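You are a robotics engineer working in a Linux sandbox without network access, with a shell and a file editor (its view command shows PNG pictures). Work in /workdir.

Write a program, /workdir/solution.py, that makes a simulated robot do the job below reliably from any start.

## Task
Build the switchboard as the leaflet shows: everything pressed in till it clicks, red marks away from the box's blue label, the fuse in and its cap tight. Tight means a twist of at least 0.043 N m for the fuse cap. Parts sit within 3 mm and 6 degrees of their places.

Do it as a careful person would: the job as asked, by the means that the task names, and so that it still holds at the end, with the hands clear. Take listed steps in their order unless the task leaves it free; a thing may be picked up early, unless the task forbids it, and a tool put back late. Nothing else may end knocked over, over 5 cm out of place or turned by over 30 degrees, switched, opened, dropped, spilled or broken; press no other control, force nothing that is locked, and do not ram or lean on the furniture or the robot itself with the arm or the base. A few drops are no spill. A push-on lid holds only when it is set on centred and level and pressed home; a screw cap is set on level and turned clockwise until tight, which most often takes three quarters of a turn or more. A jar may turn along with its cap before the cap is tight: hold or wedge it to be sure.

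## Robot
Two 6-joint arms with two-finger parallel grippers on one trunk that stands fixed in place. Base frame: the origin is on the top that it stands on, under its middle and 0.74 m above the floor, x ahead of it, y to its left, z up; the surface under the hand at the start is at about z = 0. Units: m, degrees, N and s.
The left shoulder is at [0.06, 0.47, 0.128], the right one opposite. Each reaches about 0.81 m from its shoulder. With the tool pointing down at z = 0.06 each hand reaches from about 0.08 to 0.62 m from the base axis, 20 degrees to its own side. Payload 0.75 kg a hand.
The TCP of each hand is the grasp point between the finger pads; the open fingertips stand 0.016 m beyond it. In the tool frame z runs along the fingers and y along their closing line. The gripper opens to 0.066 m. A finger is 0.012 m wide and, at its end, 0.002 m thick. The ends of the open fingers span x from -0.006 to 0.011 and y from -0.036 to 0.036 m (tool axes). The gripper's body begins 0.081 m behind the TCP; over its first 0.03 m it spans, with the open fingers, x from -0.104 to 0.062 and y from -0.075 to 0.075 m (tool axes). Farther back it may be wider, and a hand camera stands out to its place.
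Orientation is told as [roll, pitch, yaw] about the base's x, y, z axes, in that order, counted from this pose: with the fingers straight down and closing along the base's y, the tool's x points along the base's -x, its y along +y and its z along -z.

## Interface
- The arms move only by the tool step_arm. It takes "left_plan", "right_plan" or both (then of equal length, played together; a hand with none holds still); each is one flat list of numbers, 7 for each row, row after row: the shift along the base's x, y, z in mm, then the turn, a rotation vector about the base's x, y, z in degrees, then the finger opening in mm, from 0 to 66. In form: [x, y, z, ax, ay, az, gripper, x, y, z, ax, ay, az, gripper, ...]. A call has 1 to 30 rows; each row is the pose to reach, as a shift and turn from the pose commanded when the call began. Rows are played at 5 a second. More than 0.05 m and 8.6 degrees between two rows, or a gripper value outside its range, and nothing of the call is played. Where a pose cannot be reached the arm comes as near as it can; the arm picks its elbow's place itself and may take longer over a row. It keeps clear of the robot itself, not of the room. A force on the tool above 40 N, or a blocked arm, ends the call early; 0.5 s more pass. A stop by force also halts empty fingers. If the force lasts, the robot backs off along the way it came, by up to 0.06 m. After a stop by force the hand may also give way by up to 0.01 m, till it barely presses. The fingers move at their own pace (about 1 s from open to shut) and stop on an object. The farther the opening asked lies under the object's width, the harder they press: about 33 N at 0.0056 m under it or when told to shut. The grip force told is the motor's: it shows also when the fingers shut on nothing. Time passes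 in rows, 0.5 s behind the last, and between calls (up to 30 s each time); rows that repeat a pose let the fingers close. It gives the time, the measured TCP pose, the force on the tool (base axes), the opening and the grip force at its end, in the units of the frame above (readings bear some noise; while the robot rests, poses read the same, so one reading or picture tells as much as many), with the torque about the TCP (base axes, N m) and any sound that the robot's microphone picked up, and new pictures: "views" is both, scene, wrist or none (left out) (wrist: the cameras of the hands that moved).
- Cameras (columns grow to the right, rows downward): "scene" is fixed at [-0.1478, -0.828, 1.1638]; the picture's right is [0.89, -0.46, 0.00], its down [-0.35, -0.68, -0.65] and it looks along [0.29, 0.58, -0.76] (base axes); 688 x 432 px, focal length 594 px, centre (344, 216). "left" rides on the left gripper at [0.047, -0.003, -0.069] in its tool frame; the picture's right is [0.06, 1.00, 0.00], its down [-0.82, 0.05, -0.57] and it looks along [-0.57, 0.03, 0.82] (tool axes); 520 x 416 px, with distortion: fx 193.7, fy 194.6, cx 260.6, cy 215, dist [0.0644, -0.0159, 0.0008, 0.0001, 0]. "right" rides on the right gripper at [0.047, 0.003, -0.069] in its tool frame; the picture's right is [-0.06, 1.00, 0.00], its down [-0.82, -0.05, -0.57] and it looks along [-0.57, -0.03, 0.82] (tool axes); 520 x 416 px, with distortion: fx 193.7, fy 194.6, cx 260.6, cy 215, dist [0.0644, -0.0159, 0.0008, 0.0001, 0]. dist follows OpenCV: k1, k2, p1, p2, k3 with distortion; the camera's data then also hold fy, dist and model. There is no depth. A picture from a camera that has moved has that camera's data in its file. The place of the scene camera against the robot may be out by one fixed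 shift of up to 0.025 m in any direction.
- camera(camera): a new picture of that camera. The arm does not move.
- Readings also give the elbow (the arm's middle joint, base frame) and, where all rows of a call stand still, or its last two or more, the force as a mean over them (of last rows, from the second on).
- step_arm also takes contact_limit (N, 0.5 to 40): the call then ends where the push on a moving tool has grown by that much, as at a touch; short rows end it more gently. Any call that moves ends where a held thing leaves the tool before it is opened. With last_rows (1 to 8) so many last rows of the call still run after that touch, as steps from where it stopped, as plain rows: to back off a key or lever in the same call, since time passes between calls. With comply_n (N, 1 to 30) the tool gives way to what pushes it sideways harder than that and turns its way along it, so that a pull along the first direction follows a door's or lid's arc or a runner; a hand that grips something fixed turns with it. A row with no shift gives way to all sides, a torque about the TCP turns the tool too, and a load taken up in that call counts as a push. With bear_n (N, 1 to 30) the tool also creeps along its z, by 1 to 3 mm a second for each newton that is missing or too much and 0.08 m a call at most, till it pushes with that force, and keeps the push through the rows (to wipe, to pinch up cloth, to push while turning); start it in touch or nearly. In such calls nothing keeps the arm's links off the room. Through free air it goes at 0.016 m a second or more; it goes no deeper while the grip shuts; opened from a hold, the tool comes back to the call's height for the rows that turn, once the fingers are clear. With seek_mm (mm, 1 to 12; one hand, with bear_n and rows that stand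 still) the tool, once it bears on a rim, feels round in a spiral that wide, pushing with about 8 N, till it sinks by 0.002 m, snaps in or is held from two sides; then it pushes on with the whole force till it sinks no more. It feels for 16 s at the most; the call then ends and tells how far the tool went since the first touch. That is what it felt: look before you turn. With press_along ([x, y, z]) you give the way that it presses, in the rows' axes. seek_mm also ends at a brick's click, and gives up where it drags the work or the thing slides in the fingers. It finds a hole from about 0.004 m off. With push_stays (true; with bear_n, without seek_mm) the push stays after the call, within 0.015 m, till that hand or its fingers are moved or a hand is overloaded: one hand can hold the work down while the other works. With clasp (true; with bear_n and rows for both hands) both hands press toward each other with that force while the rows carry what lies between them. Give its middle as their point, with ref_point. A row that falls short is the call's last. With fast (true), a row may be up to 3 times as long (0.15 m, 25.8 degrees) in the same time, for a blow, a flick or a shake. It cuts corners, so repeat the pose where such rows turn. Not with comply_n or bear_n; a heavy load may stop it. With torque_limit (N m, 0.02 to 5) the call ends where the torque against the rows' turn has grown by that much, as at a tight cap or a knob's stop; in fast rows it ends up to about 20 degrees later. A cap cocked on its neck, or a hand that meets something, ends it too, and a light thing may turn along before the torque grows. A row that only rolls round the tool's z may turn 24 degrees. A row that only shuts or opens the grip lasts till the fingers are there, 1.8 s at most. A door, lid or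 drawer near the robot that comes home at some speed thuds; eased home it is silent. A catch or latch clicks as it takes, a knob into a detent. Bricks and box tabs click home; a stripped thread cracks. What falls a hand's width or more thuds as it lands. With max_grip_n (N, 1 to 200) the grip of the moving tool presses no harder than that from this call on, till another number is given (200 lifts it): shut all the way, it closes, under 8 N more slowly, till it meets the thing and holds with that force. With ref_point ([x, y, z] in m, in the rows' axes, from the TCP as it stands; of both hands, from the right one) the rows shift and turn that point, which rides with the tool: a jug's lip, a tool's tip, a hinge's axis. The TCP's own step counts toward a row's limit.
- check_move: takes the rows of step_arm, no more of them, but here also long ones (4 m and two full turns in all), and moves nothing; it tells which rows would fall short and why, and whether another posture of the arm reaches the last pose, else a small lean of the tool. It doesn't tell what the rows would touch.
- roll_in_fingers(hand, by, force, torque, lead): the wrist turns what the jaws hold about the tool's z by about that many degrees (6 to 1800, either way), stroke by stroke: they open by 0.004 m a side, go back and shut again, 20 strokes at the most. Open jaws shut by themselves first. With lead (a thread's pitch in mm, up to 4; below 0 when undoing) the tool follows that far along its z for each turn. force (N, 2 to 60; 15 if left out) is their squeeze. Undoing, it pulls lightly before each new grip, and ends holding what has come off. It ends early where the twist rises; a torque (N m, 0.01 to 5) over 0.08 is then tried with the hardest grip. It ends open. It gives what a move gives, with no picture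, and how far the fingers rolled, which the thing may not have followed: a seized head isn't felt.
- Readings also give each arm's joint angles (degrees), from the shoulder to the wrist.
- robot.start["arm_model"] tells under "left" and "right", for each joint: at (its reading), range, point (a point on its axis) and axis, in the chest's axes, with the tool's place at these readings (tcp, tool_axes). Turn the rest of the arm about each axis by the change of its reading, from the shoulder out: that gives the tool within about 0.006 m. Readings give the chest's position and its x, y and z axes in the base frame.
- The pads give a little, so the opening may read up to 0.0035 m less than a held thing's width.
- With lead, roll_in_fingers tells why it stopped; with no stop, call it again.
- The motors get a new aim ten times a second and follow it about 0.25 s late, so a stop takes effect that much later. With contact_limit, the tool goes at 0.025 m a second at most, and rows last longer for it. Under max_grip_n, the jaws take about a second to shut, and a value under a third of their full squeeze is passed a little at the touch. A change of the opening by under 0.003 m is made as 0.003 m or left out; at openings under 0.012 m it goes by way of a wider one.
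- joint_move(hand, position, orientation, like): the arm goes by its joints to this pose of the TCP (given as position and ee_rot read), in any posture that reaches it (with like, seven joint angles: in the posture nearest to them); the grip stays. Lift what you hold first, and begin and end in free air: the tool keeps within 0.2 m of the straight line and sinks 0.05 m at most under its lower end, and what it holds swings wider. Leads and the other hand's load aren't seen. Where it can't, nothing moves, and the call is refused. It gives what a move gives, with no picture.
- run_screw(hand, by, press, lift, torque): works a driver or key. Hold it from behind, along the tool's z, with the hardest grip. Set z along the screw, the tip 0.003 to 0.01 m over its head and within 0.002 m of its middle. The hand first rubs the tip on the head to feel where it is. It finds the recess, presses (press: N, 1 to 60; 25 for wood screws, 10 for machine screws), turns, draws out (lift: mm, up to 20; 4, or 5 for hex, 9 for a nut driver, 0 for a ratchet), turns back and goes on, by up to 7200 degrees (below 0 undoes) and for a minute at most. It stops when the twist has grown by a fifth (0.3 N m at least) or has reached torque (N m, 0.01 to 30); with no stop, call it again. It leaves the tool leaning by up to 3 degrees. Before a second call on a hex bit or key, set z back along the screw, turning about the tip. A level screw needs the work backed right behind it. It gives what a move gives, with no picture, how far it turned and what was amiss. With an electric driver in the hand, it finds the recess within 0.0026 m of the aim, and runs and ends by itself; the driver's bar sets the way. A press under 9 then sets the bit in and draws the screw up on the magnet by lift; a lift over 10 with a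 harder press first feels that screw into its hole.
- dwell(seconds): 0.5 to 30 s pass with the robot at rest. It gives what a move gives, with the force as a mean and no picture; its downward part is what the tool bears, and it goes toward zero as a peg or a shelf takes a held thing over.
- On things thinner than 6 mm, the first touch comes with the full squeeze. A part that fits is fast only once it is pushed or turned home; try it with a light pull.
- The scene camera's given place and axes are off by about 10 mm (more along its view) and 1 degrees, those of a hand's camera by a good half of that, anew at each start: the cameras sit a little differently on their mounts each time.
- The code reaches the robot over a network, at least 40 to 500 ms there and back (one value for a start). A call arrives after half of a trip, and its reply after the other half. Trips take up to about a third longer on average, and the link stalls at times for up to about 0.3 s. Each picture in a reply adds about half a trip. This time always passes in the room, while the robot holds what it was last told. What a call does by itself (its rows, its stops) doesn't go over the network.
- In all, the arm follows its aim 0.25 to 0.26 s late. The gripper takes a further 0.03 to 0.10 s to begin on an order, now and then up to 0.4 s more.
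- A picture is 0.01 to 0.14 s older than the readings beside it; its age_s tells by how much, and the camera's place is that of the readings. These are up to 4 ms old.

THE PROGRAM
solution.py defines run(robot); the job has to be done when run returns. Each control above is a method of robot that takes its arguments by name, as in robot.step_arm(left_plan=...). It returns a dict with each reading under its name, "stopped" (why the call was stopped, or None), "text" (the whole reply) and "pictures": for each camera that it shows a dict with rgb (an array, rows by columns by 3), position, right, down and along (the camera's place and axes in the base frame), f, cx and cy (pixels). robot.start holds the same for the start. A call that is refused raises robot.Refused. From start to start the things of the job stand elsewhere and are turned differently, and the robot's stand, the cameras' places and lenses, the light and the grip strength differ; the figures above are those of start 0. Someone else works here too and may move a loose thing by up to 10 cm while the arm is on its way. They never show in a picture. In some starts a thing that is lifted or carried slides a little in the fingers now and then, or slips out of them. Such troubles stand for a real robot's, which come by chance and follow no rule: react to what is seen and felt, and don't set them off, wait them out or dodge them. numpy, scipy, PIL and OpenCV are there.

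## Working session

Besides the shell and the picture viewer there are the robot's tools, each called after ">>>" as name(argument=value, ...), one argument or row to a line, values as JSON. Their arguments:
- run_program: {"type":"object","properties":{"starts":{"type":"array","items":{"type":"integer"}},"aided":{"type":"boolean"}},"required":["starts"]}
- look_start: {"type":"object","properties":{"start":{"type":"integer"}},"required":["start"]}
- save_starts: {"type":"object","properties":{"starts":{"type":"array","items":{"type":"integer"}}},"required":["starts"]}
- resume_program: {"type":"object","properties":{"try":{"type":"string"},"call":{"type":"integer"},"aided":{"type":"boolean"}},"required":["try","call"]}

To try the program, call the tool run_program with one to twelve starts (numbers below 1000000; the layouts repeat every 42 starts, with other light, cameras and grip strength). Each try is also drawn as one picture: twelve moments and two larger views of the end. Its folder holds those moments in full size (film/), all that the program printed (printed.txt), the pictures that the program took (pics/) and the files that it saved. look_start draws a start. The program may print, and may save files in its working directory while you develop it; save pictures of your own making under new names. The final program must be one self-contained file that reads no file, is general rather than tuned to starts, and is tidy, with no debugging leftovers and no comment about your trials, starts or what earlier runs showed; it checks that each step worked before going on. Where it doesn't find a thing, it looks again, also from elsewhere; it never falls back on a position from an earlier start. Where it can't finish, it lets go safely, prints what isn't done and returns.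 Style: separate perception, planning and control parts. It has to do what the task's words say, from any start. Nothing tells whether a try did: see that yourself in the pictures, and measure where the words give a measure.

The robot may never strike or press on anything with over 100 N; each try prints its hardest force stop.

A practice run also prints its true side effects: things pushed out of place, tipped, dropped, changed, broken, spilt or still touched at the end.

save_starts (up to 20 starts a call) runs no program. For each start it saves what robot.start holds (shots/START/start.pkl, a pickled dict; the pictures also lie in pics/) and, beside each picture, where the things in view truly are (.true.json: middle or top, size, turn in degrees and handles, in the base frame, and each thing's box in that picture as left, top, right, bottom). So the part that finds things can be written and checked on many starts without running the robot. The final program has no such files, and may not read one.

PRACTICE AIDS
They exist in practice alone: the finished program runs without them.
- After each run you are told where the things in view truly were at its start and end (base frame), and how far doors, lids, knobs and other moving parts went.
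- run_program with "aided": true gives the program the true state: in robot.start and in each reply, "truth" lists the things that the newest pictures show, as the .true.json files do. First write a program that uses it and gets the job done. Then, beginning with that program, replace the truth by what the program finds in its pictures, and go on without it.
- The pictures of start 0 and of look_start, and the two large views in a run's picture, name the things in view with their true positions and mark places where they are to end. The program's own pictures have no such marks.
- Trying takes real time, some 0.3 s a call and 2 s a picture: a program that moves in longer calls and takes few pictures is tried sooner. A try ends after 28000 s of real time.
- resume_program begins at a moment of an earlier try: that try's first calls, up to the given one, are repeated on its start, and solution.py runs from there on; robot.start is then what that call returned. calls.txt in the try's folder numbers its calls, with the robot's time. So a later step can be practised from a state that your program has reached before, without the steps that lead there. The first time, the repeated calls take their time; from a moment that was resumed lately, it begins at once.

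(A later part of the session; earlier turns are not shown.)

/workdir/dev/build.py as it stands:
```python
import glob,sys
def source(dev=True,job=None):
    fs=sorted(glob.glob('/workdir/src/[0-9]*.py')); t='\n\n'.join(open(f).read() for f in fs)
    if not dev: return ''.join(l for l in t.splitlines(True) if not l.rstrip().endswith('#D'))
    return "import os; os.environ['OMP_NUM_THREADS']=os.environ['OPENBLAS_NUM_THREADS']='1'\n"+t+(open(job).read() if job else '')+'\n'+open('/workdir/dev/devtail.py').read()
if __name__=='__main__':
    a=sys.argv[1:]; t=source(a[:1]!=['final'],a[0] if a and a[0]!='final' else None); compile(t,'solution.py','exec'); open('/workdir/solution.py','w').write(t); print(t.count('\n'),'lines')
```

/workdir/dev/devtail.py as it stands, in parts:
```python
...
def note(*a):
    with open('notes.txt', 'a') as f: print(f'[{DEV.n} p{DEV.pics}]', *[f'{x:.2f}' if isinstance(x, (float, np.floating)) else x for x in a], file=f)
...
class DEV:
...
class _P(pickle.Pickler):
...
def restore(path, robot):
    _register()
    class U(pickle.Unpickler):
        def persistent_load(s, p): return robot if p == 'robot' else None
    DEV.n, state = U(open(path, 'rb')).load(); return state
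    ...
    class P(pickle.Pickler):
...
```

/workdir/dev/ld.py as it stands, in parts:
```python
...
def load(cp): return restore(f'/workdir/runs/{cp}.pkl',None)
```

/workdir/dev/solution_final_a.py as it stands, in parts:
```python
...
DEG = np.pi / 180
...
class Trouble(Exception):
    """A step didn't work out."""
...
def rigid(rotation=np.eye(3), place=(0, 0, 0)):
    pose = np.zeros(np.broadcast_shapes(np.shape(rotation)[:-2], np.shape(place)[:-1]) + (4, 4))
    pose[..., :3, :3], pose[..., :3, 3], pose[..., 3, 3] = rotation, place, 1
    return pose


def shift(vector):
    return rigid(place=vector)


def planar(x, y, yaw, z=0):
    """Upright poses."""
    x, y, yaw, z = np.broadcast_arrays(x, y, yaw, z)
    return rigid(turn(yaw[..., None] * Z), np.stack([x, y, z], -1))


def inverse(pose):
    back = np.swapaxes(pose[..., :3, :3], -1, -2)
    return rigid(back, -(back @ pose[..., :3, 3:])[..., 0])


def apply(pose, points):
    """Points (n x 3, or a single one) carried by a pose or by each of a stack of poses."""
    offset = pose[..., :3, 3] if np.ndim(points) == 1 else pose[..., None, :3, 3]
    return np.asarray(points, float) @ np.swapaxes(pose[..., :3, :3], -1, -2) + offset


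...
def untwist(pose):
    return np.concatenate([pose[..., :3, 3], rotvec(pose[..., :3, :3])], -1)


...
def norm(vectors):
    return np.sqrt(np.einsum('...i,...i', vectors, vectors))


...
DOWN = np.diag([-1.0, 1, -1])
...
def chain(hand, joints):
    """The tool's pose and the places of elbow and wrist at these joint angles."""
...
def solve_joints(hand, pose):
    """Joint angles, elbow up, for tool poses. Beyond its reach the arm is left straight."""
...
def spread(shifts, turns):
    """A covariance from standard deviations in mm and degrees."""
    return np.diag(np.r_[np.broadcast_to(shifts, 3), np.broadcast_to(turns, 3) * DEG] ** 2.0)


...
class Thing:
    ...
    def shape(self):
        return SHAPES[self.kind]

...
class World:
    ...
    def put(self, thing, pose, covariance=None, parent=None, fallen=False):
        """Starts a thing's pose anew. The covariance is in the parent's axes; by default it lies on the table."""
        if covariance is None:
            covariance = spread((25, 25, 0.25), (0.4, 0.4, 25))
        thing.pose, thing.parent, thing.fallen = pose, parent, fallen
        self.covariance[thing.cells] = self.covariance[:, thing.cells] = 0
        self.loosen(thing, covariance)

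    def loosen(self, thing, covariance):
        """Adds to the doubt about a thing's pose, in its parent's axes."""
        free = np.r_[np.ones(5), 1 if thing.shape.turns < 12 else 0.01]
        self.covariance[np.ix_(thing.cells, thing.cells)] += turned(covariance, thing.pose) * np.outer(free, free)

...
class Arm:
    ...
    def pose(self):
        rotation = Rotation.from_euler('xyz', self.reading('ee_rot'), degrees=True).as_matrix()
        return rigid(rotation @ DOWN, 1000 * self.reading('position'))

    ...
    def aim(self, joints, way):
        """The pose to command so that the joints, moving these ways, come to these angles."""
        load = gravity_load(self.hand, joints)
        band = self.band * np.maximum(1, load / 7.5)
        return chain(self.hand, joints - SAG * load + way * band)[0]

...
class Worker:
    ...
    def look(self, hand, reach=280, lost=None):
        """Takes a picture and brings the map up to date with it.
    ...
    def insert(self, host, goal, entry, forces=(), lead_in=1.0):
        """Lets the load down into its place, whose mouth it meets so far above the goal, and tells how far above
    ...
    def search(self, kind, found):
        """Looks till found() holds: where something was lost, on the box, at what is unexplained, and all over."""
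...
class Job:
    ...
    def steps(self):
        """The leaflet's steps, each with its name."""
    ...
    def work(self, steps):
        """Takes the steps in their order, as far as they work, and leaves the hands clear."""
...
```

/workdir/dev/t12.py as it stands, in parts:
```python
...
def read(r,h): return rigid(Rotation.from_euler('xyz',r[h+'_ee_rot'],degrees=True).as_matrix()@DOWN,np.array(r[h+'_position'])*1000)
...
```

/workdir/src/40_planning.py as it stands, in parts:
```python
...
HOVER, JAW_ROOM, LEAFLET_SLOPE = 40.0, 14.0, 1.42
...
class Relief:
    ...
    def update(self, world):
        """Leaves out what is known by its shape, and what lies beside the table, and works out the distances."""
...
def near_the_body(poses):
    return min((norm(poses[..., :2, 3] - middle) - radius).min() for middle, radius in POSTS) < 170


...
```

```bash
cd /workdir; cat dev/devtail.py; for d in runs/0[4-6]*; do [ -f $d/notes.txt ] && grep -H "   check" $d/notes.txt; done | cut -c1-260 | wc -l;  for d in runs/0[4-6]*; do [ -f $d/notes.txt ] && grep -H "   check" $d/notes.txt; done | cut -c1-260 | tail -30
```

```text
# ---------------- development only ----------------
import pickle, time as _time, os as _os, traceback as _tb
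np.set_printoptions(suppress=True, linewidth=200, precision=2)
cv2.setNumThreads(1)
_LOG = []
_T0 = _time.process_time()
def note(*a):
    with open('notes.txt', 'a') as f: print(f'[{DEV.n} p{DEV.pics}]', *[f'{x:.2f}' if isinstance(x, (float, np.floating)) else x for x in a], file=f)
def extra(r):
    return ' | '.join(l for l in r['text'].split('\n') if not l.startswith(('left_', 'right_', 'chest', 'time_s', 'left joints', 'right joints')))[:400]
class DEV:
    n = 0; pics = 0; truth = []
class Tap:
    def __init__(s, robot):
        s._r = robot; s.start = robot.start; s.Refused = robot.Refused; DEV.truth = robot.start.get('truth', [])
        _LOG.append(('start', {}, s._slim(robot.start)))
    def _slim(s, r):
        r = dict(r)
        if r.get('pictures'): r['pictures'] = {k: {**v, 'rgb': cv2.imencode('.png', np.ascontiguousarray(v['rgb']), [cv2.IMWRITE_PNG_COMPRESSION, 1])[1]} for k, v in r['pictures'].items()}
        return r
    def __getattr__(s, name):
        def call(**kw):
            r = getattr(s._r, name)(**kw); DEV.n += 1; DEV.pics += len(r.get('pictures') or {})
            if 'truth' in r and r.get('pictures'): DEV.truth = r['truth']
            _LOG.append((name, kw, s._slim(r))); return r
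        return call
import sys as _sys, types as _types
def mm(T): return untwist(T)/[1,1,1,DEG,DEG,DEG]
def _register():
    m = _types.ModuleType('solmod'); _sys.modules['solmod'] = m
    for k, v in list(globals().items()):
        if isinstance(v, type) and v.__module__ in (__name__, 'solmod', 'builtins') and k[0].isupper():
            try: v.__module__ = 'solmod'; setattr(m, k, v)
            except TypeError: pass
class _P(pickle.Pickler):
    def persistent_id(s, o): return 'robot' if isinstance(o, Tap) else 'view' if isinstance(o, View) else None
def checkpoint(name, state):
    state.worker.troubles, keep = None, state.worker.troubles
    try: _checkpoint(name, state)
    finally: state.worker.troubles = keep
def _checkpoint(name, state):
    _register(); note('CHECKPOINT', name, 'call', DEV.n)
    with open(f'cp_{name}.pkl', 'wb') as f: _P(f).dump((DEV.n, state))
def restore(path, robot):
    _register()
    class U(pickle.Unpickler):
        def persistent_load(s, p): return robot if p == 'robot' else None
    DEV.n, state = U(open(path, 'rb')).load(); return state
_run = run
def run(robot):
    try: _run(Tap(robot))
    except Exception: note('CRASH', _tb.format_exc()); print(_tb.format_exc()[-900:])
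    finally:
        note('cpu', _time.process_time() - _T0); pickle.dump(_LOG, open('log.pkl', 'wb'))
VERBOSE = False
def fallen_case(world, views, kind):
    _register()
    class P(pickle.Pickler):
        def persistent_id(s, o): return 'view' if isinstance(o, View) and not any(o is v for v in views) else None
    with open(f'fallen_{DEV.n}.pkl', 'wb') as f: P(f).dump((DEV.truth, (world, views, kind)))
763
runs/061_start406/notes.txt:[651 p142]    check [142.09  -8.48  34.8 ] right hand would fall short: row 16, 17 (row 16: the arm would meet the other arm; short by 0.01 m and 0.0 degrees; no clear posture reaches the last 
runs/061_start407/notes.txt:[416 p102]    check [179.01  78.05  37.52] right hand would fall short: row 16 (row 16: the arm would meet the other arm; short by 0.04 m and 0.0 degrees; no clear posture reaches the last pose
runs/061_start407/notes.txt:[585 p135]    check [160.15  37.64  37.29] right hand would fall short: row 17 (row 17: the arm would meet the other arm; short by 0.063 m and 0.0 degrees; no clear posture reaches the last pos
runs/061_start407/notes.txt:[734 p163]    check [114.76 -87.97  17.63] right hand would fall short: row 13, 14, 15, 16, 17 (row 13: the arm would meet the other arm; short by 0.029 m and 10.0 degrees; no clear posture rea
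runs/061_start408/notes.txt:[456 p109]    check [115.73 134.73  33.22] right hand would fall short: row 10, 11, 12, 13, 14, 15, 16 (row 10: the arm would meet the other arm; short by 0.044 m and 6.0 degrees; another postu
runs/061_start408/notes.txt:[458 p109]    check [185.49  -3.57  15.19] right hand would fall short: row 11, 12, 13, 14, 15, 16, 17 (row 11: the arm would meet the other arm; short by 0.03 m and 6.0 degrees; another postur
runs/061_start408/notes.txt:[471 p112]    check [115.7  134.77  33.22] right hand would fall short: row 11, 12, 13, 14, 15, 16 (row 11: the arm would meet the other arm; short by 0.014 m and 2.0 degrees; no clear posture 
runs/061_start408/notes.txt:[472 p112]    check [185.47  -3.53  15.19] right hand would fall short: row 13, 14, 15, 16, 17 (row 13: the arm would meet the other arm; short by 0.03 m and 6.0 degrees; no clear posture reach
runs/061_start408/notes.txt:[482 p114]    check [115.67 134.72  33.22] right hand would fall short: row 10, 11, 12, 13, 14, 15, 16 (row 10: the arm would meet the other arm; short by 0.023 m and 3.0 degrees; no clear post
runs/061_start408/notes.txt:[483 p114]    check [184.8   -3.5   15.02] right hand would fall short: row 12, 13, 14, 15, 16, 17 (row 12: the arm would meet the other arm; short by 0.018 m and 3.0 degrees; another posture o
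runs/061_start408/notes.txt:[499 p117]    check [120.4  144.56  32.33] left hand would fall short: row 14, 15, 16, 17 (row 14: the arm would meet the other arm; short by 0.032 m and 4.0 degrees; no clear posture reaches t
runs/061_start408/notes.txt:[509 p119]    check [120.31 144.94  32.34] left hand would fall short: row 16, 17 (row 16: the arm would meet the other arm; short by 0.02 m and 0.0 degrees; no clear posture reaches the last p
runs/064_start418/notes.txt:[241 p64]    check [162.73 -21.14  29.76] right hand would fall short: row 18, 19, 20, 21, 22, 23, 24, 25, 26 (row 18: the arm would meet the other arm; short by 0.018 m and 5.0 degrees; anoth
runs/064_start418/notes.txt:[264 p69]    check [162.46 -18.49  32.63] left hand would fall short: row 16, 17 (row 16: the arm would meet the other arm; short by 0.006 m and 0.0 degrees; no clear posture reaches the last 
runs/064_start418/notes.txt:[385 p89]    check [163.01 -38.2   32.58] left hand would fall short: row 15, 16, 17 (row 15: the arm would meet the other arm; short by 0.034 m and 0.0 degrees; no clear posture reaches the l
runs/064_start418/notes.txt:[394 p91]    check [162.81 -38.11  32.58] left hand would fall short: row 13, 14, 15, 16, 17 (row 13: the arm would meet the other arm; short by 0.045 m and 2.0 degrees; another posture of the
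runs/064_start418/notes.txt:[406 p94]    check [162.97 -38.17  32.58] left hand would fall short: row 15, 16, 17 (row 15: the arm would meet the other arm; short by 0.028 m and 0.0 degrees; no clear posture reaches the l
runs/064_start418/notes.txt:[415 p96]    check [161.14 -38.08  32.66] left hand would fall short: row 17 (row 17: the arm would meet the other arm; short by 0.07 m and 0.0 degrees; no clear posture reaches the last pose 
runs/064_start418/notes.txt:[491 p109]    check [173.45 -48.68  12.06] right hand would fall short: row 20, 21, 22, 23, 24, 25, 26, 27 (row 20: the arm would meet the other arm; short by 0.016 m and 2.0 degrees; no clear 
runs/064_start418/notes.txt:[493 p109]    check [161.21 -41.4   29.78] right hand would fall short: row 17, 18, 19, 20, 21, 22, 23, 24, 25 (row 17: the arm would meet the other arm; short by 0.004 m and 1.0 degrees; no cl
runs/064_start418/notes.txt:[507 p112]    check [162.96 -37.87  32.21] left hand would fall short: row 16, 17 (row 16: the arm would meet the other arm; short by 0.045 m and 0.0 degrees; no clear posture reaches the last 
runs/064_start418/notes.txt:[517 p114]    check [162.19 -37.55  32.24] left hand would fall short: row 17 (row 17: the arm would meet the other arm; short by 0.07 m and 0.0 degrees; no clear posture reaches the last pose 
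runs/064_start418/notes.txt:[593 p128]    check [161.08 -41.29  29.63] right hand would fall short: row 16, 17, 18, 19, 20, 21, 22, 23, 24, 25 (row 16: the arm would meet the other arm; short by 0.015 m and 4.0 degrees; n
runs/064_start418/notes.txt:[607 p131]    check [162.61 -37.81  32.36] left hand would fall short: row 15, 16, 17 (row 15: the arm would meet the other arm; short by 0.007 m and 0.0 degrees; no clear posture reaches the l
runs/064_start418/notes.txt:[616 p133]    check [161.84 -38.09  32.47] left hand would fall short: row 17 (row 17: the arm would meet the other arm; short by 0.07 m and 0.0 degrees; no clear posture reaches the last pose 
runs/064_start418/notes.txt:[691 p147]    check [173.05 -48.56  11.68] right hand would fall short: row 19, 20, 21, 22, 23, 24, 25, 26, 27 (row 19: the arm would meet the other arm; short by 0.015 m and 2.0 degrees; no cl
runs/064_start418/notes.txt:[692 p147]    check [160.89 -41.02  29.54] right hand would fall short: row 17, 18, 19, 20, 21, 22, 23, 24, 25 (row 17: the arm would meet the other arm; short by 0.024 m and 6.0 degrees; no cl
runs/064_start418/notes.txt:[700 p148]    check [162.81 -37.8   32.33] left hand would fall short: row 15, 16, 17 (row 15: the arm would meet the other arm; short by 0.027 m and 0.0 degrees; no clear posture reaches the l
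runs/064_start418/notes.txt:[713 p151]    check [162.86 -37.73  32.35] left hand would fall short: row 13, 14, 15, 16, 17 (row 13: the arm would meet the other arm; short by 0.013 m and 1.0 degrees; no clear posture reach
runs/064_start418/notes.txt:[723 p153]    check [162.47 -37.51  32.36] left hand would fall short: row 16, 17 (row 16: the arm would meet the other arm; short by 0.004 m and 0.0 degrees; no clear posture reaches the last 
```

```bash
cd /workdir; cat > dev/bodystops.py <<'E'
import glob,pickle,numpy as np,re,sys
sys.path.insert(0,'dev')
import build
ns={}; exec(build.source(False),ns); globals().update({k:v for k,v in ns.items() if not k.startswith('__')})
np.set_printoptions(suppress=True,precision=0,linewidth=220)
for d in sorted(glob.glob('runs/0[4-6]*')):
    try: t=open(d+'/notes.txt').read()
    except: continue
    if not re.search(r"stop \w+ .*robot's body",t): continue
    L=pickle.load(open(d+'/log.pkl','rb'))
    for k,(n,kw,r) in enumerate(L):
        if n=='step_arm' and "robot's body" in r['text']:
            h='left' if 'left_plan' in kw else 'right'
            R=Rotation.from_euler('xyz',r[h+'_ee_rot'],degrees=True).as_matrix()@DOWN; P=rigid(R,1000*np.array(r[h+'_position']))
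            j=solve_joints(h,P); _,el,wr=chain(h,j)
            rows=np.reshape(kw[h+'_plan'],(-1,7))
            print(d[5:],k,h[0],P[:3,3],'z',100*P[:3,2],'j',j/DEG,'wr',wr,'near',near_the_body(P),len(rows),rows[0][:3],re.search(r'row \d+',r['text']).group(), 'prev',L[k-1][0][:5], 'body' in L[k-1][2]['text'])
E
python dev/bodystops.py
```

```text
040_start277 557 l [276. 342.  62.] z [ 35. -47. -81.] j [ 13. -25. 157.  51.  29. 103.] wr [206. 435. 224.] near False 6 [ -2.   2. -12.] row 1 prev step_ False
041_start245 546 l [263. 281.  22.] z [ 44. -33. -83.] j [ 47. -12. 157. -70.   6. -98.] wr [174. 347. 189.] near False 5 [ -4.   2. -13.] row 2 prev step_ False
042_start303 351 l [ 40. 201.  61.] z [ -3. -58. -82.] j [  96.  -24.  156.   -8.   13. -164.] wr [ 45. 317. 224.] near True 5 [  1.   3. -17.] row 1 prev step_ False
044_start329 1707 l [  85. -149.  116.] z [ 44. -42. -80.] j [  97.   41.   57.  -33.   62. -100.] wr [ -2. -65. 275.] near True 18 [-18. -22.  -7.] row 10 prev step_ False
044_start329 1710 l [  85. -150.  116.] z [ 44. -42. -79.] j [  97.   41.   57.  -33.   62. -100.] wr [ -2. -65. 275.] near True 9 [-29. -10. -13.] row 1 prev check True
052_start345 352 l [ 39. 201.  61.] z [ -3. -58. -81.] j [  95.  -24.  156.   -5.   12. -163.] wr [ 46. 317. 224.] near True 6 [ -0.   2. -12.] row 1 prev step_ False
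053_start353 1759 r [  -8. -341.   62.] z [ -7. -69. -72.] j [101.   2. 136.  12.  85.   6.] wr [   7. -203.  206.] near True 22 [ 5.  0. -4.] row 12 prev check False
056_start368 826 r [ 130. -626.   37.] z [   2.    0. -100.] j [ -67.  -23.  152.    1.   50. -105.] wr [ 126. -627.  237.] near True 5 [ -1.   3. -15.] row 2 prev step_ False
058_start382 463 l [166. 364.  30.] z [-22.  12. -97.] j [ 41. -14. 149.   3.  60.  26.] wr [210. 339. 223.] near True 5 [ -3.   2. -11.] row 1 prev step_ False
059_start387 418 l [ 39. 201.  61.] z [ -3. -58. -82.] j [  96.  -24.  156.   -8.   13. -163.] wr [ 45. 316. 224.] near True 6 [  0.   2. -12.] row 1 prev step_ False
059_start390 846 r [ 109. -353.   54.] z [-17. -26. -95.] j [ 64. -20. 148.   2.  70.   2.] wr [ 143. -301.  244.] near True 5 [ -2.  -3. -15.] row 1 prev step_ False
059_start391 541 r [-31. -60. 243.] z [ 80.  46. -37.] j [128.  12.  96. -66.  91. -73.] wr [-192. -152.  318.] near True 30 [-9. 10.  1.] row 21 prev step_ False
059_start391 549 r [-31. -60. 243.] z [ 80.  46. -37.] j [128.  12.  96. -66.  91. -73.] wr [-192. -152.  318.] near True 13 [ 0. -0.  0.] row 2 prev check True
061_start402 497 l [212. 262.  51.] z [ 18. -49. -86.] j [ 43. -22. 155.  38.  22. 119.] wr [177. 359. 222.] near False 5 [ -1.   3. -16.] row 1 prev step_ False
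061_start403 522 l [276. 342.  60.] z [ 36. -46. -81.] j [ 14. -25. 157.  51.  28. 103.] wr [205. 434. 223.] near False 6 [ -3.   2. -13.] row 1 prev step_ False
```

```bash
cd /workdir; ls runs/064_start418/*.pkl; grep -l "restore(" dev/*.py | head; grep -n "CHECKPOINT" runs/064_start418/notes.txt; f=$(grep -l "restore(" dev/*.py | grep -v devtail | head -1); cat $f; sed -n 1,135p src/35_world.py
```

```text
runs/064_start418/cp_0.pkl
runs/064_start418/cp_1.pkl
runs/064_start418/cp_10.pkl
runs/064_start418/cp_11.pkl
runs/064_start418/cp_12.pkl
runs/064_start418/cp_13.pkl
runs/064_start418/cp_14.pkl
runs/064_start418/cp_2.pkl
runs/064_start418/cp_3.pkl
runs/064_start418/cp_4.pkl
runs/064_start418/cp_5.pkl
runs/064_start418/cp_6.pkl
runs/064_start418/cp_7.pkl
runs/064_start418/cp_8.pkl
runs/064_start418/cp_9.pkl
runs/064_start418/log.pkl
dev/devtail.py
dev/ld.py
dev/solution_dev_057.py
dev/t68.py
dev/x_329.py
dev/x_cap.py
dev/x_flip0.py
dev/x_frame.py
dev/x_fuse.py
dev/x_go.py
34:[85 p32] CHECKPOINT 14 call 85
80:[172 p51] CHECKPOINT 13 call 172
102:[215 p59] CHECKPOINT 12 call 215
142:[312 p78] CHECKPOINT 11 call 312
164:[365 p86] CHECKPOINT 10 call 365
204:[466 p104] CHECKPOINT 9 call 466
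247:[568 p122] CHECKPOINT 8 call 568
290:[665 p142] CHECKPOINT 7 call 665
339:[775 p162] CHECKPOINT 6 call 775
358:[816 p170] CHECKPOINT 5 call 816
388:[868 p178] CHECKPOINT 4 call 868
407:[901 p184] CHECKPOINT 3 call 901
431:[934 p190] CHECKPOINT 2 call 934
444:[975 p198] CHECKPOINT 1 call 975
467:[1180 p218] CHECKPOINT 0 call 1180
"""load(cp): a checkpoint with the present sources."""
import os; os.environ['OMP_NUM_THREADS']=os.environ['OPENBLAS_NUM_THREADS']='1'
import build
exec(build.source())
def note(*a): print(*[f'{x:.2f}' if isinstance(x,(float,np.floating)) else x for x in a])
def load(cp): return restore(f'/workdir/runs/{cp}.pkl',None)
# ======================================================================================================
# Perception: the map of the things, and the arms' errors
# ======================================================================================================


def spread(shifts, turns):
    """A covariance from standard deviations in mm and degrees."""
    return np.diag(np.r_[np.broadcast_to(shifts, 3), np.broadcast_to(turns, 3) * DEG] ** 2.0)


def turned(covariance, rotation):
    """A covariance in its parent's axes, told in those of a frame that is turned so."""
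    both_parts = np.kron(np.eye(2), rotation[:3, :3].T)
    return both_parts @ covariance @ both_parts.T


# An arm's errors: its joints' zeros, the flex of joints 2 to 5, the pose of its base and that of its hand.
ARM_DOUBT = np.r_[np.array([1.2, 1.2, 1, 2.2, 2.2, 3, 0.12, 0.12, 0.4, 0.4]) * DEG,
                  5, 5, 4, np.full(3, 0.9 * DEG), 0.8, 0.5, 0.8, np.full(3, 0.3 * DEG)]
ARM_DRIFT = np.r_[np.array([0.01, 0.01, 0.01, 0.02, 0.02, 0.02]) * DEG, np.zeros(4), 0.05, 0.05, 0.05, np.zeros(9)]
HAND_OFFSET = np.array([0.9, 0, 0.6, 0, -0.2 * DEG, 0])
PICTURE_NOISE = spread(0.15, 0.07)
# How far a held part may have slid, a fallen one may lie askew, and a standing one may have been nudged.
SLIDE, TUMBLE = spread((4, 0.7, 4), (2, 10, 2)), spread((3, 3, 5), (10, 10, 6))
NUDGE = spread((1.5, 1.5, 0.2), (0.3, 0.3, 3))
# The lead in votes that settles a part's kind and way round, and the most that one picture can give.
SURE, MOST_VOTES = 60, 150


def ways_round(turns, height=None):
    """The ways in which a part fits its own outline: turned about its axis and, given its height, end for end."""
    ways = planar(0, 0, np.arange(turns) * 2 * np.pi / turns)
    return ways if height is None else np.concatenate([ways, ways @ rigid(turn(np.pi * Y), height * Z)])


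# Kinds that share an outline, and the ways round in which they fit it.
LOOKALIKES = {kind: (kinds, ways) for kinds, ways in (
    (NARROW, ways_round(2)), (WIDE, ways_round(4)), (['knob'], ways_round(18, 16.1)),
    (['fuse cap'], ways_round(1, 17.8)), (['box'], ways_round(2)), (['frame'], ways_round(1)),
    (['fuse'], ways_round(1)), (['block'], ways_round(1))) for kind in kinds}
# What a patch of colour may be: its classes, its height, its least and greatest area, and the kinds.
CLUES = [((WHITE,), 22, 110, 4200, ('fuse holder', 'regulator')), ((WARM,), 10, 500, 3800, ('frame', 'block')),
         ((DARK, SLATE, RED), 12, 170, 1300, ('knob', 'fuse cap')), ((WHITE,), 4, 50, 330, ('fuse',))]


class Thing:
    """A part. Its pose is told from its parent: the table (None), another thing, or a hand."""

    def __init__(self, kind, cells, fallen):
        self.kind, self.cells = kind, cells
        self.pose, self.parent, self.seen_in, self.best_fit, self.fallen = np.eye(4), None, None, 0.0, fallen
        self.kinds, self.ways = LOOKALIKES[kind]
        self.way, self.ever_fallen, self.failed_grips = 0, fallen, 0
        self.forget_votes()

    @property
    def shape(self):
        return SHAPES[self.kind]

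    @property
    def kind_margin(self):
        best = np.sort(self.votes.max(1))
        return best[-1] - best[-2] if len(best) > 1 else np.inf

    @property
    def turn_margin(self):
        votes = self.votes[self.kinds.index(self.kind)]
        unlike = (self.ways[:, 2, 2] < 0) | (self.ways[:, 1, 1] < 0.2) & (self.shape.turns == 1)
        return votes[self.way] - votes[unlike].max(initial=-np.inf)

    @property
    def certainty(self):
        return min(self.kind_margin, self.turn_margin)

    def forget_votes(self):
        self.votes = np.zeros((len(self.kinds), 1)) - 1000 * (self.ways[:, 2, 2] < 0) * (not self.fallen)

    def ballot(self, view, seen, others):
        """How far each kind and way round falls behind the best in one picture, where the thing is seen so."""
        variants = [(SHAPES[kind], seen @ way) for kind in self.kinds for way in self.ways]
        support = variant_support(view, variants, others)
        support -= support.max()
        return MOST_VOTES * np.tanh(support / MOST_VOTES).reshape(self.votes.shape)


class World:
    """One Kalman filter over the arms' errors and the things' poses, fed by the hand cameras."""

    def __init__(self):
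        count = len(ARM_DOUBT)
        self.errors = {hand: np.r_[np.zeros(count - 6), HAND_OFFSET] for hand in HANDS}
        self.arm_cells = {hand: np.arange(count) + count * k for k, hand in enumerate(HANDS)}
        self.covariance = np.diag(np.tile(ARM_DOUBT, 2) ** 2)
        self.mounts, self.things, self.box = dict(CAMERA_MOUNT), [], None
        self.last_loss, self.riddles, self.fuse_in_block = None, [], True

    def hand_pose(self, hand, joints, errors=None):
        """Where the hand truly is at these joint readings."""
        errors = self.errors[hand] if errors is None else errors
        flex = np.zeros(errors.shape[:-1] + (6,))
        flex[..., 1:5] = errors[..., 6:10]
        pose = chain(hand, joints + errors[..., :6] + flex * gravity_load(hand, joints))[0]
        return self._base(hand, errors) @ pose @ twist(errors[..., 16:])

    def joints_for(self, hand, poses):
        """The joint readings at which the hand is truly at these poses."""
        errors = self.errors[hand]
        nominal = inverse(self._base(hand, errors)) @ poses @ inverse(twist(errors[16:]))
        joints = solve_joints(hand, nominal) - errors[:6]
        return joints - np.r_[0, errors[6:10], 0] * gravity_load(hand, joints)

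    @staticmethod
    def _base(hand, errors):
        return shift(SHOULDER[hand]) @ twist(errors[..., 10:16]) @ shift(-SHOULDER[hand])

    def camera(self, view):
        return self.hand_pose(view.hand, view.joints) @ self.mounts[view.hand]

    def pose_of(self, thing):
        """The pose on the table of a thing that isn't held."""
        return thing.pose if thing.parent is None else self.pose_of(thing.parent) @ thing.pose

    def distance(self, thing, points):
        """How far points are from the bounding box of a thing that isn't held."""
        return thing.shape.distance(apply(inverse(self.pose_of(thing)), points))

    def standing(self):
        return [thing for thing in self.things if thing.parent not in HANDS]

    def add(self, kind, pose, covariance=None, parent=None, fallen=False):
        """Takes a thing into the map, in the filter's first free cells."""
        taken = {thing.cells[0] for thing in self.things}
        first = next(cell for cell in itertools.count(2 * len(ARM_DOUBT), 6) if cell not in taken)
        self.covariance = np.pad(self.covariance, (0, max(0, first + 6 - len(self.covariance))))
        thing = Thing(kind, np.arange(first, first + 6), fallen)
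```

```bash
cd /workdir; cat > dev/x_418.py <<'E'

def run(robot):
    job = restore('/workdir/runs/064_start418/cp_8.pkl', robot); n = DEV.n
    first = restore('/workdir/runs/064_start418/cp_14.pkl', robot); DEV.n = 598
    w = job.worker; W = job.world
    w.troubles = Trouble, robot.Refused, ValueError, IndexError, cv2.error
    for a in w.arms.values():
        a.reply = robot.start; a.command = a.aim(a.joints, 0); a.moves = 0
    w.busy = 'left'; w.failed_grips = []
    old = min((t for t in first.world.things if t.kind == 'switch'), key=lambda t: norm(t.pose[:2, 3] - (100, 242)))
    sw = [t for t in W.things if t.kind == 'switch' and t.parent is None][0]
    m = apply(old.pose, old.shape.middle)
    W.put(sw, shift((65, 196, 0)) @ planar(0, 0, 2 * DEG) @ shift(-m * (1, 1, 0)) @ old.pose, spread((3, 3, 0.3), (0.4, 0.4, 4)))
    W.loosen(W.box, spread((3, 3, 0), (0, 0, 2)))
    w.look('left')
    note('things', [(t.kind, np.round(t.pose[:2, 3]).tolist()) for t in W.things if t.parent is None])
    job.work(list(job.steps())[7:8])
E
python dev/build.py dev/x_418.py
```

```text
2874 lines
```

>>> resume_program(
  try="063_start418",
  call=598,
)

```text
start 418: the program ran to its end; ended at 1380 s after 42 calls; force stops 0; side effects: none; picture: runs/066_start418/film.png
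truly, at the start (base frame, m): switchboard box middle [0.266, 0.144, 0.02], turned -90.0 degrees; cartridge fuse middle [0.204, -0.31, 0.021], turned -65.0 degrees; switch module middle [0.226, 0.282, 0.011], turned 164.0 degrees; socket module middle [0.174, 0.004, 0.016], turned -162.0 degrees; switch module middle [0.1, 0.242, 0.011], turned -81.0 degrees; socket module middle [0.115, -0.246, 0.016], turned -92.0 degrees; fuse holder module middle [0.099, -0.097, 0.011], turned -26.0 degrees; pilot light module middle [0.123, 0.169, 0.01], turned -162.0 degrees; switch module middle [0.069, 0.346, 0.011], turned 90.0 degrees; bell push module middle [0.4, 0.04, 0.01], turned 10.0 degrees; fan regulator module middle [0.191, -0.222, 0.021], turned -172.0 degrees; regulator knob middle [0.321, -0.32, 0.008], turned 42.0 degrees; fuse cap middle [0.135, 0.067, 0.009], turned -67.0 degrees; cover frame middle [0.45, 0.35, 0.004], turned -95.0 degrees; cover frame middle [0.34, -0.225, 0.004], turned -2.0 degrees; switchboard leaflet middle [0.565, 0.011, 0.133], turned -90.0 degrees
truly, at the end (base frame, m): switchboard box middle [0.266, 0.146, 0.02], turned -89.0 degrees; cartridge fuse middle [0.204, -0.31, 0.021], turned -65.0 degrees; switch module middle [0.305, 0.135, 0.036], turned -90.0 degrees; socket module middle [0.305, 0.168, 0.034], turned -90.0 degrees; switch module middle [0.065, 0.196, 0.011], turned -79.0 degrees; socket module middle [0.306, 0.101, 0.034], turned -89.0 degrees; fuse holder module middle [0.227, 0.201, 0.036], turned -89.0 degrees; pilot light module middle [0.226, 0.179, 0.034], turned -89.0 degrees; switch module middle [0.305, 0.202, 0.035], turned -90.0 degrees; bell push module middle [0.4, 0.04, 0.01], turned 10.0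 degrees; fan regulator module middle [0.191, -0.222, 0.021], turned -172.0 degrees; regulator knob middle [0.321, -0.32, 0.008], turned 42.0 degrees; fuse cap middle [0.135, 0.067, 0.009], turned -67.0 degrees; cover frame middle [0.34, -0.225, 0.004], turned -2.0 degrees; lamp oil bowl middle [0.28, 0.565, 0.012], turned -90.0 degrees; wide lamp collar middle [0.16, 0.57, 0.006], turned -90.0 degrees
Stopped: the left arm was stopped on its way. Not done: module 7 (switch)
```

```bash
cd /workdir; head -24 runs/066_start418/notes.txt | cut -c1-250; python - <<'E'
import pickle,numpy as np,sys
sys.path.insert(0,'dev'); import build
exec(build.source(False))
np.set_printoptions(suppress=True,precision=1,linewidth=220)
L=pickle.load(open('runs/066_start418/log.pkl','rb'))
for k,(n,kw,r) in enumerate(L[:10]):
    if k==0: continue
    rows=np.reshape(kw['left_plan'],(-1,7))
    print(k,n,len(rows),rows[0],rows[-1], r.get('left_position'), r.get('left_joint angles'))
E
```

```text
[599 p1] things [('box', [269.0, 143.0]), ('block', [207.0, -313.0]), ('knob', [324.0, -323.0]), ('regulator', [194.0, -225.0]), ('frame', [343.0, -228.0]), ('fuse cap', [137.0, 65.0]), ('bell push', [420.0, 40.0]), ('switch', [70.0, 178.0]), ('frame
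[599 p1]   plan switch [('l', 0, 32, 2.6), ('l', 18, 52, 1.5), ('l', 18, 0, 0.0), ('l', 1, 0, 0.0)] 14 4
[602 p1] stop left left hand out of reach, approached as far as the arm can: row 4 (row 4: the arm would meet the robot's body; short by 0.005 m and 0.0 degrees)
[603 p1] stop left left hand out of reach, approached as far as the arm can: row 1 (row 1: the arm would meet the robot's body; short by 0.003 m and 1.0 degrees)
[603 p1] TROUBLE the left arm was stopped on its way 
[604 p1]   plan switch [('l', 0, 32, 2.6), ('l', 18, 52, 1.5), ('l', 18, 0, 0.0), ('l', 1, 0, 0.0)] 14 4
[605 p1] stop left left hand out of reach, approached as far as the arm can: row 3 (row 3: the arm would meet the robot's body; short by 0.003 m and 0.0 degrees)
[606 p1] stop left left hand out of reach, approached as far as the arm can: row 1 (row 1: the arm would meet the robot's body; short by 0.005 m and 1.0 degrees)
[606 p1] TROUBLE the left arm was stopped on its way 
[607 p1]   plan switch [('l', 0, 32, 2.6), ('l', 18, 52, 1.5), ('l', 18, 0, 0.0), ('l', 1, 0, 0.0)] 14 4
[608 p1] stop left left hand out of reach, approached as far as the arm can: row 3 (row 3: the arm would meet the robot's body; short by 0.005 m and 0.0 degrees)
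[609 p1] stop left left hand out of reach, approached as far as the arm can: row 1 (row 1: the arm would meet the robot's body; short by 0.007 m and 1.0 degrees)
[609 p1] TROUBLE the left arm was stopped on its way 
[610 p1]   plan switch [('l', 0, 32, 2.6), ('l', 18, 52, 1.5), ('l', 18, 0, 0.0), ('l', 1, 0, 0.0)] 14 4
[611 p1] stop left left hand out of reach, approached as far as the arm can: row 3 (row 3: the arm would meet the robot's body; short by 0.004 m and 0.0 degrees)
[612 p1] stop left left hand out of reach, approached as far as the arm can: row 1 (row 1: the arm would meet the robot's body; short by 0.008 m and 1.0 degrees)
[612 p1] TROUBLE the left arm was stopped on its way 
[613 p1]   plan switch [('l', 0, 32, 2.6), ('l', 18, 52, 1.5), ('l', 18, 0, 0.0), ('l', 1, 0, 0.0)] 14 4
[614 p1] stop left left hand out of reach, approached as far as the arm can: row 4 (row 4: the arm would meet the robot's body; short by 0.004 m and 0.0 degrees)
[615 p1] stop left left hand out of reach, approached as far as the arm can: row 1 (row 1: the arm would meet the robot's body; short by 0.008 m and 1.0 degrees)
[615 p1] TROUBLE the left arm was stopped on its way 
[616 p1]   plan switch [('l', 0, 32, 2.6), ('l', 18, 52, 1.5), ('l', 18, 0, 0.0), ('l', 1, 0, 0.0)] 14 4
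[617 p1] stop left left hand out of reach, approached as far as the arm can: row 3 (row 3: the arm would meet the robot's body; short by 0.003 m and 0.0 degrees)
[618 p1] stop left left hand out of reach, approached as far as the arm can: row 1 (row 1: the arm would meet the robot's body; short by 0.007 m and 0.0 degrees)
1 step_arm 1 [ 0.  0.  0.  0.  0.  0. 66.] [ 0.  0.  0.  0.  0.  0. 66.] [-0.0005, 0.2451, 0.0525] [139.0, -2.2, 0.0, 143.0, -45.9, 65.0, -40.3]
2 check_move 17 [-12.6 -18.8  53.9  -1.9  -1.2  -0.5  59. ] [ 65.4 -32.8   4.7   8.5   6.8 -46.3  59. ] None None
3 step_arm 30 [ -9.4 -11.8  29.8  -1.5  -0.   -0.5  59. ] [ 78.4 -61.8  85.8   8.9   3.7 -42.3  59. ] [0.0767, 0.1826, 0.1414] [96.3, -29.2, 0.0, 141.1, -22.5, 39.2, -142.3]
4 step_arm 7 [ -1.7   4.3 -22.3   0.1   0.4  -0.7  59. ] [-13.   28.9 -81.1   0.6   3.3  -3.8  59. ] [0.0653, 0.2118, 0.0582] [96.9, -24.2, 0.0, 155.6, -30.7, 20.9, -131.7]
5 step_arm 4 [-1.8  2.6 -0.5 -0.9  0.2 -0.6 59. ] [-1.   1.7 -1.7 -0.4  0.1 -0.4 59. ] [0.0652, 0.2123, 0.0577] [97.0, -24.2, 0.0, 155.8, -30.9, 20.8, -131.7]
6 step_arm 8 [-0.9 -1.9 14.9 -0.8  0.1 -0.1 59. ] [ 0.3  1.  51.4  0.1 -0.   0.2 59. ] [0.0646, 0.215, 0.1071] [96.9, -33.2, 0.0, 149.8, -18.3, 34.6, -145.7]
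7 step_arm 6 [  2.4  -0.8 -21.7   0.4  -0.6   0.5  59. ] [ -0.5  -1.7 -51.2  -0.6   0.   -0.2  59. ] [0.066, 0.2128, 0.0584] [96.7, -24.4, 0.0, 155.5, -29.8, 21.4, -132.7]
8 step_arm 4 [-2.4  2.5 -3.7 -0.4  0.2 -0.7 59. ] [-1.8  0.7 -1.9 -0.6  0.2 -0.5 59. ] [0.0653, 0.2131, 0.0575] [96.7, -24.3, 0.0, 155.7, -29.8, 21.0, -133.0]
9 step_arm 8 [-0.9 -2.  15.  -0.8  0.1 -0.1 59. ] [ 0.3  1.  51.5  0.1 -0.   0.2 59. ] [0.0656, 0.2166, 0.1055] [96.8, -33.2, 0.0, 150.1, -18.3, 34.7, -146.0]
```

```bash
cd /workdir; cp -r src dev/src_063; grep -n "failed_grips" src/*.py; dev/e <<'E'
sub(S,"self.busy, self.load, self.width, self.jolted, self.failed_grips = None, None, 0.0, False, []","self.busy, self.load, self.width, self.jolted, self.failed_poses = None, None, 0.0, False, []")
sub(S,'''        """Takes the hand round the obstacles to a pose."""''','''        """Takes the hand round the obstacles to a pose. One that it doesn't get to is ruled out, with those below."""''')
sub(S,'''                return
        raise Trouble(f'the {hand} arm was stopped on its way')''','''                return
        self.failed_poses.append((hand, pose, HOVER + 15))
        raise Trouble(f'the {hand} arm was stopped on its way')''')
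sub(S,'''        """Rules out grips that have failed, and poses that the robot's own body is in the way of."""
        for other, failed in self.failed_grips:
            gap = untwist(inverse(failed) @ pose)
            if other == hand and norm(gap[:3]) < 15 and norm(gap[3:]) < 12 * DEG:''','''        """Rules out poses near those that have failed, and poses that the robot's own body is in the way of."""
        for other, failed, radius in self.failed_poses:
            gap = untwist(inverse(failed) @ pose)
            if other == hand and norm(gap[:3]) < radius and norm(gap[3:]) < 12 * DEG:''')
sub(S,"self.failed_grips.append((hand, pose))","self.failed_poses.append((hand, pose, 15))")
E
grep -n "failed_grips\|failed_poses" src/*.py; python dev/build.py dev/x_418.py; sed -i 's/w.failed_grips = \[\]/w.failed_poses = []/' dev/x_418.py; python dev/build.py dev/x_418.py
```

```text
src/35_world.py:53:        self.way, self.ever_fallen, self.failed_grips = 0, fallen, 0
src/55_skills.py:21:        self.busy, self.load, self.width, self.jolted, self.failed_grips = None, None, 0.0, False, []
src/55_skills.py:124:        for other, failed in self.failed_grips:
src/55_skills.py:199:        self.failed_grips.append((hand, pose))
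src/55_skills.py:200:        thing.failed_grips += 1
src/55_skills.py:201:        if thing.failed_grips > 1 or thing.kind == 'fuse' and thing.parent is None:
src/55_skills.py:253:        thing.seen_in, thing.failed_grips = None, 0
src/60_job.py:46:                part.parent is None, part.failed_grips, -part.certainty, -(part.parent or part).best_fit))
src/35_world.py:53:        self.way, self.ever_fallen, self.failed_grips = 0, fallen, 0
src/55_skills.py:21:        self.busy, self.load, self.width, self.jolted, self.failed_poses = None, None, 0.0, False, []
src/55_skills.py:109:        self.failed_poses.append((hand, pose, HOVER + 15))
src/55_skills.py:125:        for other, failed, radius in self.failed_poses:
src/55_skills.py:200:        self.failed_poses.append((hand, pose, 15))
src/55_skills.py:201:        thing.failed_grips += 1
src/55_skills.py:202:        if thing.failed_grips > 1 or thing.kind == 'fuse' and thing.parent is None:
src/55_skills.py:254:        thing.seen_in, thing.failed_grips = None, 0
src/60_job.py:46:                part.parent is None, part.failed_grips, -part.certainty, -(part.parent or part).best_fit))
2875 lines
2875 lines
```

>>> resume_program(
  try="063_start418",
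  call=598,
)

```text
start 418: the program ran to its end; ended at 1459 s after 74 calls; force stops 0; side effects: none; picture: runs/067_start418/film.png
truly, at the start (base frame, m): switchboard box middle [0.266, 0.144, 0.02], turned -90.0 degrees; cartridge fuse middle [0.204, -0.31, 0.021], turned -65.0 degrees; switch module middle [0.226, 0.282, 0.011], turned 164.0 degrees; socket module middle [0.174, 0.004, 0.016], turned -162.0 degrees; switch module middle [0.1, 0.242, 0.011], turned -81.0 degrees; socket module middle [0.115, -0.246, 0.016], turned -92.0 degrees; fuse holder module middle [0.099, -0.097, 0.011], turned -26.0 degrees; pilot light module middle [0.123, 0.169, 0.01], turned -162.0 degrees; switch module middle [0.069, 0.346, 0.011], turned 90.0 degrees; bell push module middle [0.4, 0.04, 0.01], turned 10.0 degrees; fan regulator module middle [0.191, -0.222, 0.021], turned -172.0 degrees; regulator knob middle [0.321, -0.32, 0.008], turned 42.0 degrees; fuse cap middle [0.135, 0.067, 0.009], turned -67.0 degrees; cover frame middle [0.45, 0.35, 0.004], turned -95.0 degrees; cover frame middle [0.34, -0.225, 0.004], turned -2.0 degrees; switchboard leaflet middle [0.565, 0.011, 0.133], turned -90.0 degrees
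truly, at the end (base frame, m): switchboard box middle [0.266, 0.146, 0.02], turned -90.0 degrees; cartridge fuse middle [0.204, -0.31, 0.021], turned -65.0 degrees; switch module middle [0.305, 0.135, 0.036], turned -90.0 degrees; socket module middle [0.305, 0.168, 0.034], turned -90.0 degrees; switch module middle [0.227, 0.157, 0.036], turned -90.0 degrees; socket module middle [0.306, 0.101, 0.034], turned -89.0 degrees; fuse holder module middle [0.227, 0.202, 0.036], turned -90.0 degrees; pilot light module middle [0.226, 0.179, 0.034], turned -89.0 degrees; switch module middle [0.305, 0.202, 0.035], turned -90.0 degrees; bell push module middle [0.4, 0.04, 0.01], turned 10.0 degrees; fan regulator module middle [0.191, -0.222, 0.021], turned -172.0 degrees; regulator knob middle [0.321, -0.32, 0.008], turned 42.0 degrees; fuse cap middle [0.135, 0.067, 0.009], turned -67.0 degrees; cover frame middle [0.34, -0.225, 0.004], turned -2.0 degrees; lamp oil bowl middle [0.28, 0.565, 0.012], turned -90.0 degrees; wide lamp collar middle [0.16, 0.57, 0.006], turned -90.0 degrees
```

```bash
cd /workdir; cat runs/067_start418/notes.txt | cut -c1-220; python - <<'E'
import pickle,numpy as np,glob
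# elbow angles at which grips were made
vals=[]
for d in sorted(glob.glob('runs/0[56][0-9]_*')):
    try: L=pickle.load(open(d+'/log.pkl','rb'))
    except Exception: continue
    last={}
    for n,kw,r in L[1:]:
        if n!='step_arm': continue
        h='left' if 'left_plan' in kw else 'right'
        j=kw[h+'_plan'][6]
        if j==0 and last.get(h,1)>0 and r[h+'_opening']>0.003 and len(kw[h+'_plan'])==14: vals.append((r[h+'_joint angles'][3],d[5:]))
        last[h]=j
v=np.array([a for a,_ in vals]); print(len(v),np.histogram(v,[0,100,120,130,140,145,150,153,156,160,180])[0]); print(sorted(vals)[-15:])
E
```

```text
[599 p1] things [('box', [269.0, 143.0]), ('block', [207.0, -313.0]), ('knob', [324.0, -323.0]), ('regulator', [194.0, -225.0]), ('frame', [343.0, -228.0]), ('fuse cap', [137.0, 65.0]), ('bell push', [420.0, 40.0]), ('sw
[599 p1]   plan switch [('l', 0, 32, 2.6), ('l', 18, 52, 1.5), ('l', 18, 0, 0.0), ('l', 1, 0, 0.0)] 14 4
[602 p1] stop left left hand out of reach, approached as far as the arm can: row 4 (row 4: the arm would meet the robot's body; short by 0.005 m and 0.0 degrees)
[603 p1] stop left left hand out of reach, approached as far as the arm can: row 1 (row 1: the arm would meet the robot's body; short by 0.005 m and 1.0 degrees)
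[603 p1] TROUBLE the left arm was stopped on its way 
[604 p1]   plan switch [('l', 0, 39, 3.8), ('l', 18, 45, 2.5), ('l', 18, 0, 0.0), ('l', 1, 0, 0.0)] 17 7
[607 p2]   take switch 16 True [ 0.23 -0.27 -0.12 -0.2  -0.17 -0.  ]
[609 p3]    measure fuse cap False score 0.77 len 18 in 0.71 shown 1.00 d [ 0.49 -1.26 -0.15  0.21 -0.05 -0.01]
[609 p3]    measure fuse cap False score 0.77 len 18 in 0.71 shown 1.00 d [ 0.39 -1.32 -0.13  0.14 -0.05 -0.01]
[609 p3]   take switch 0 True [ 0.21 -0.32 -0.15 -0.5  -0.27  0.11]
[611 p3]   grip [ 0.57 -0.77 -1.03] opening 43.90 45.00
[613 p4]   held [-0.04  0.74  0.16  0.49 -1.03  0.26]
[613 p4]   plan switch [('l', 26, 46, 3.3), ('l', 26, 0, 0.0), ('l', 1, 0, 0.0)] 15 3
[620 p5]   set down [ 0.23 -0.07  0.12  0.   -0.17 -0.03]
[622 p6]   plan switch [('l', 0, 0, 0.0), ('l', 1, 0, 0.0)] 2 2
[624 p7]   take switch 16 True [-0.17 -0.12 -0.01 -0.13  0.17  0.04]
[626 p8]   take switch 0 True [-0.16 -0.15  0.03 -0.18  0.2  -0.02]
[628 p8]   grip [ 0.12  0.53 -0.4 ] opening 43.90 45.00
[630 p9]   held [-0.35  0.17 -0.62  0.1   0.28  0.14]
[630 p9]   plan switch [('l', 1, 0, 0.3)] 1 1
[635 p11]   align [-0.29  0.17 -0.04 -0.05 -0.02 -0.22] [ 0.16  0.34 -0.01 -0.02  0.02  0.09]
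[641 p11]    borne 8.28 [-1.6  2.6  8.1]
[643 p11]    bear 10 [ 1.1 -2.4  3.7] [-0.39 -0.22  5.18]
[644 p11]    bear 12 [ 0.9 -1.1  5.7] [-0.49 -0.2   2.98]
[645 p11]   insert [0. 0. 0.] [ 0.14 -0.57  2.79 -0.13  0.09 -0.06]
[646 p11]    bear 14 [ 1.  -1.2 13. ] [-0.11 -0.05  1.29]
[647 p11]    bear 17 [ 0.5 -1.5 16.2] [-0.02 -0.04  0.59]
[649 p12]   inserted [-0.01 -0.21  0.48 -0.07  0.04  0.1 ]
[649 p12]   let go at 5.48
[652 p13]   rest [-0.04 -0.14  5.41 -0.08  0.03  0.31]
[652 p13]   face switch [[-150.0, 0.0], [-150.0, -150.0], [-150.0, -150.0], [-150.0, -150.0]] 1
[661 p14]    borne 9.18 [ 0.  -0.4  8.5]
[663 p14]    bear 10 [-1.2 -0.9 10.6] [-0.88 -0.28 -0.75]
[664 p14]    bear 15 [ 1.3 -1.8 11. ] [-1.4   0.22 -2.68]
[665 p14]     heard heard: snap
[665 p14]    bear 20 [ 0.6 -0.7 15.1] [-0.88 -0.16 -4.56]
[669 p15]   pushed switch True [-0.04 -0.2   0.22  0.42 -0.02  0.01]
[669 p15]   SEATED 6 switch True [-0.04 -0.2   0.22  0.42 -0.02  0.01]
[669 p15] CHECKPOINT 0 call 669
[672 p15] cpu 8.07
1842 [854 479 191 153  63  56  27   9   5   5]
[(155.1, '059_start393'), (155.7, '058_start382'), (155.8, '056_start367'), (155.8, '064_start418'), (155.9, '057_start376'), (156.1, '052_start340'), (156.4, '056_start369'), (156.7, '061_start407'), (157.0, '056_start365'), (158.5, '058_start382'), (162.0, '061_start402'), (162.4, '057_start378'), (163.1, '067_start418'), (163.2, '056_start361'), (163.4, '061_start403')]
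```

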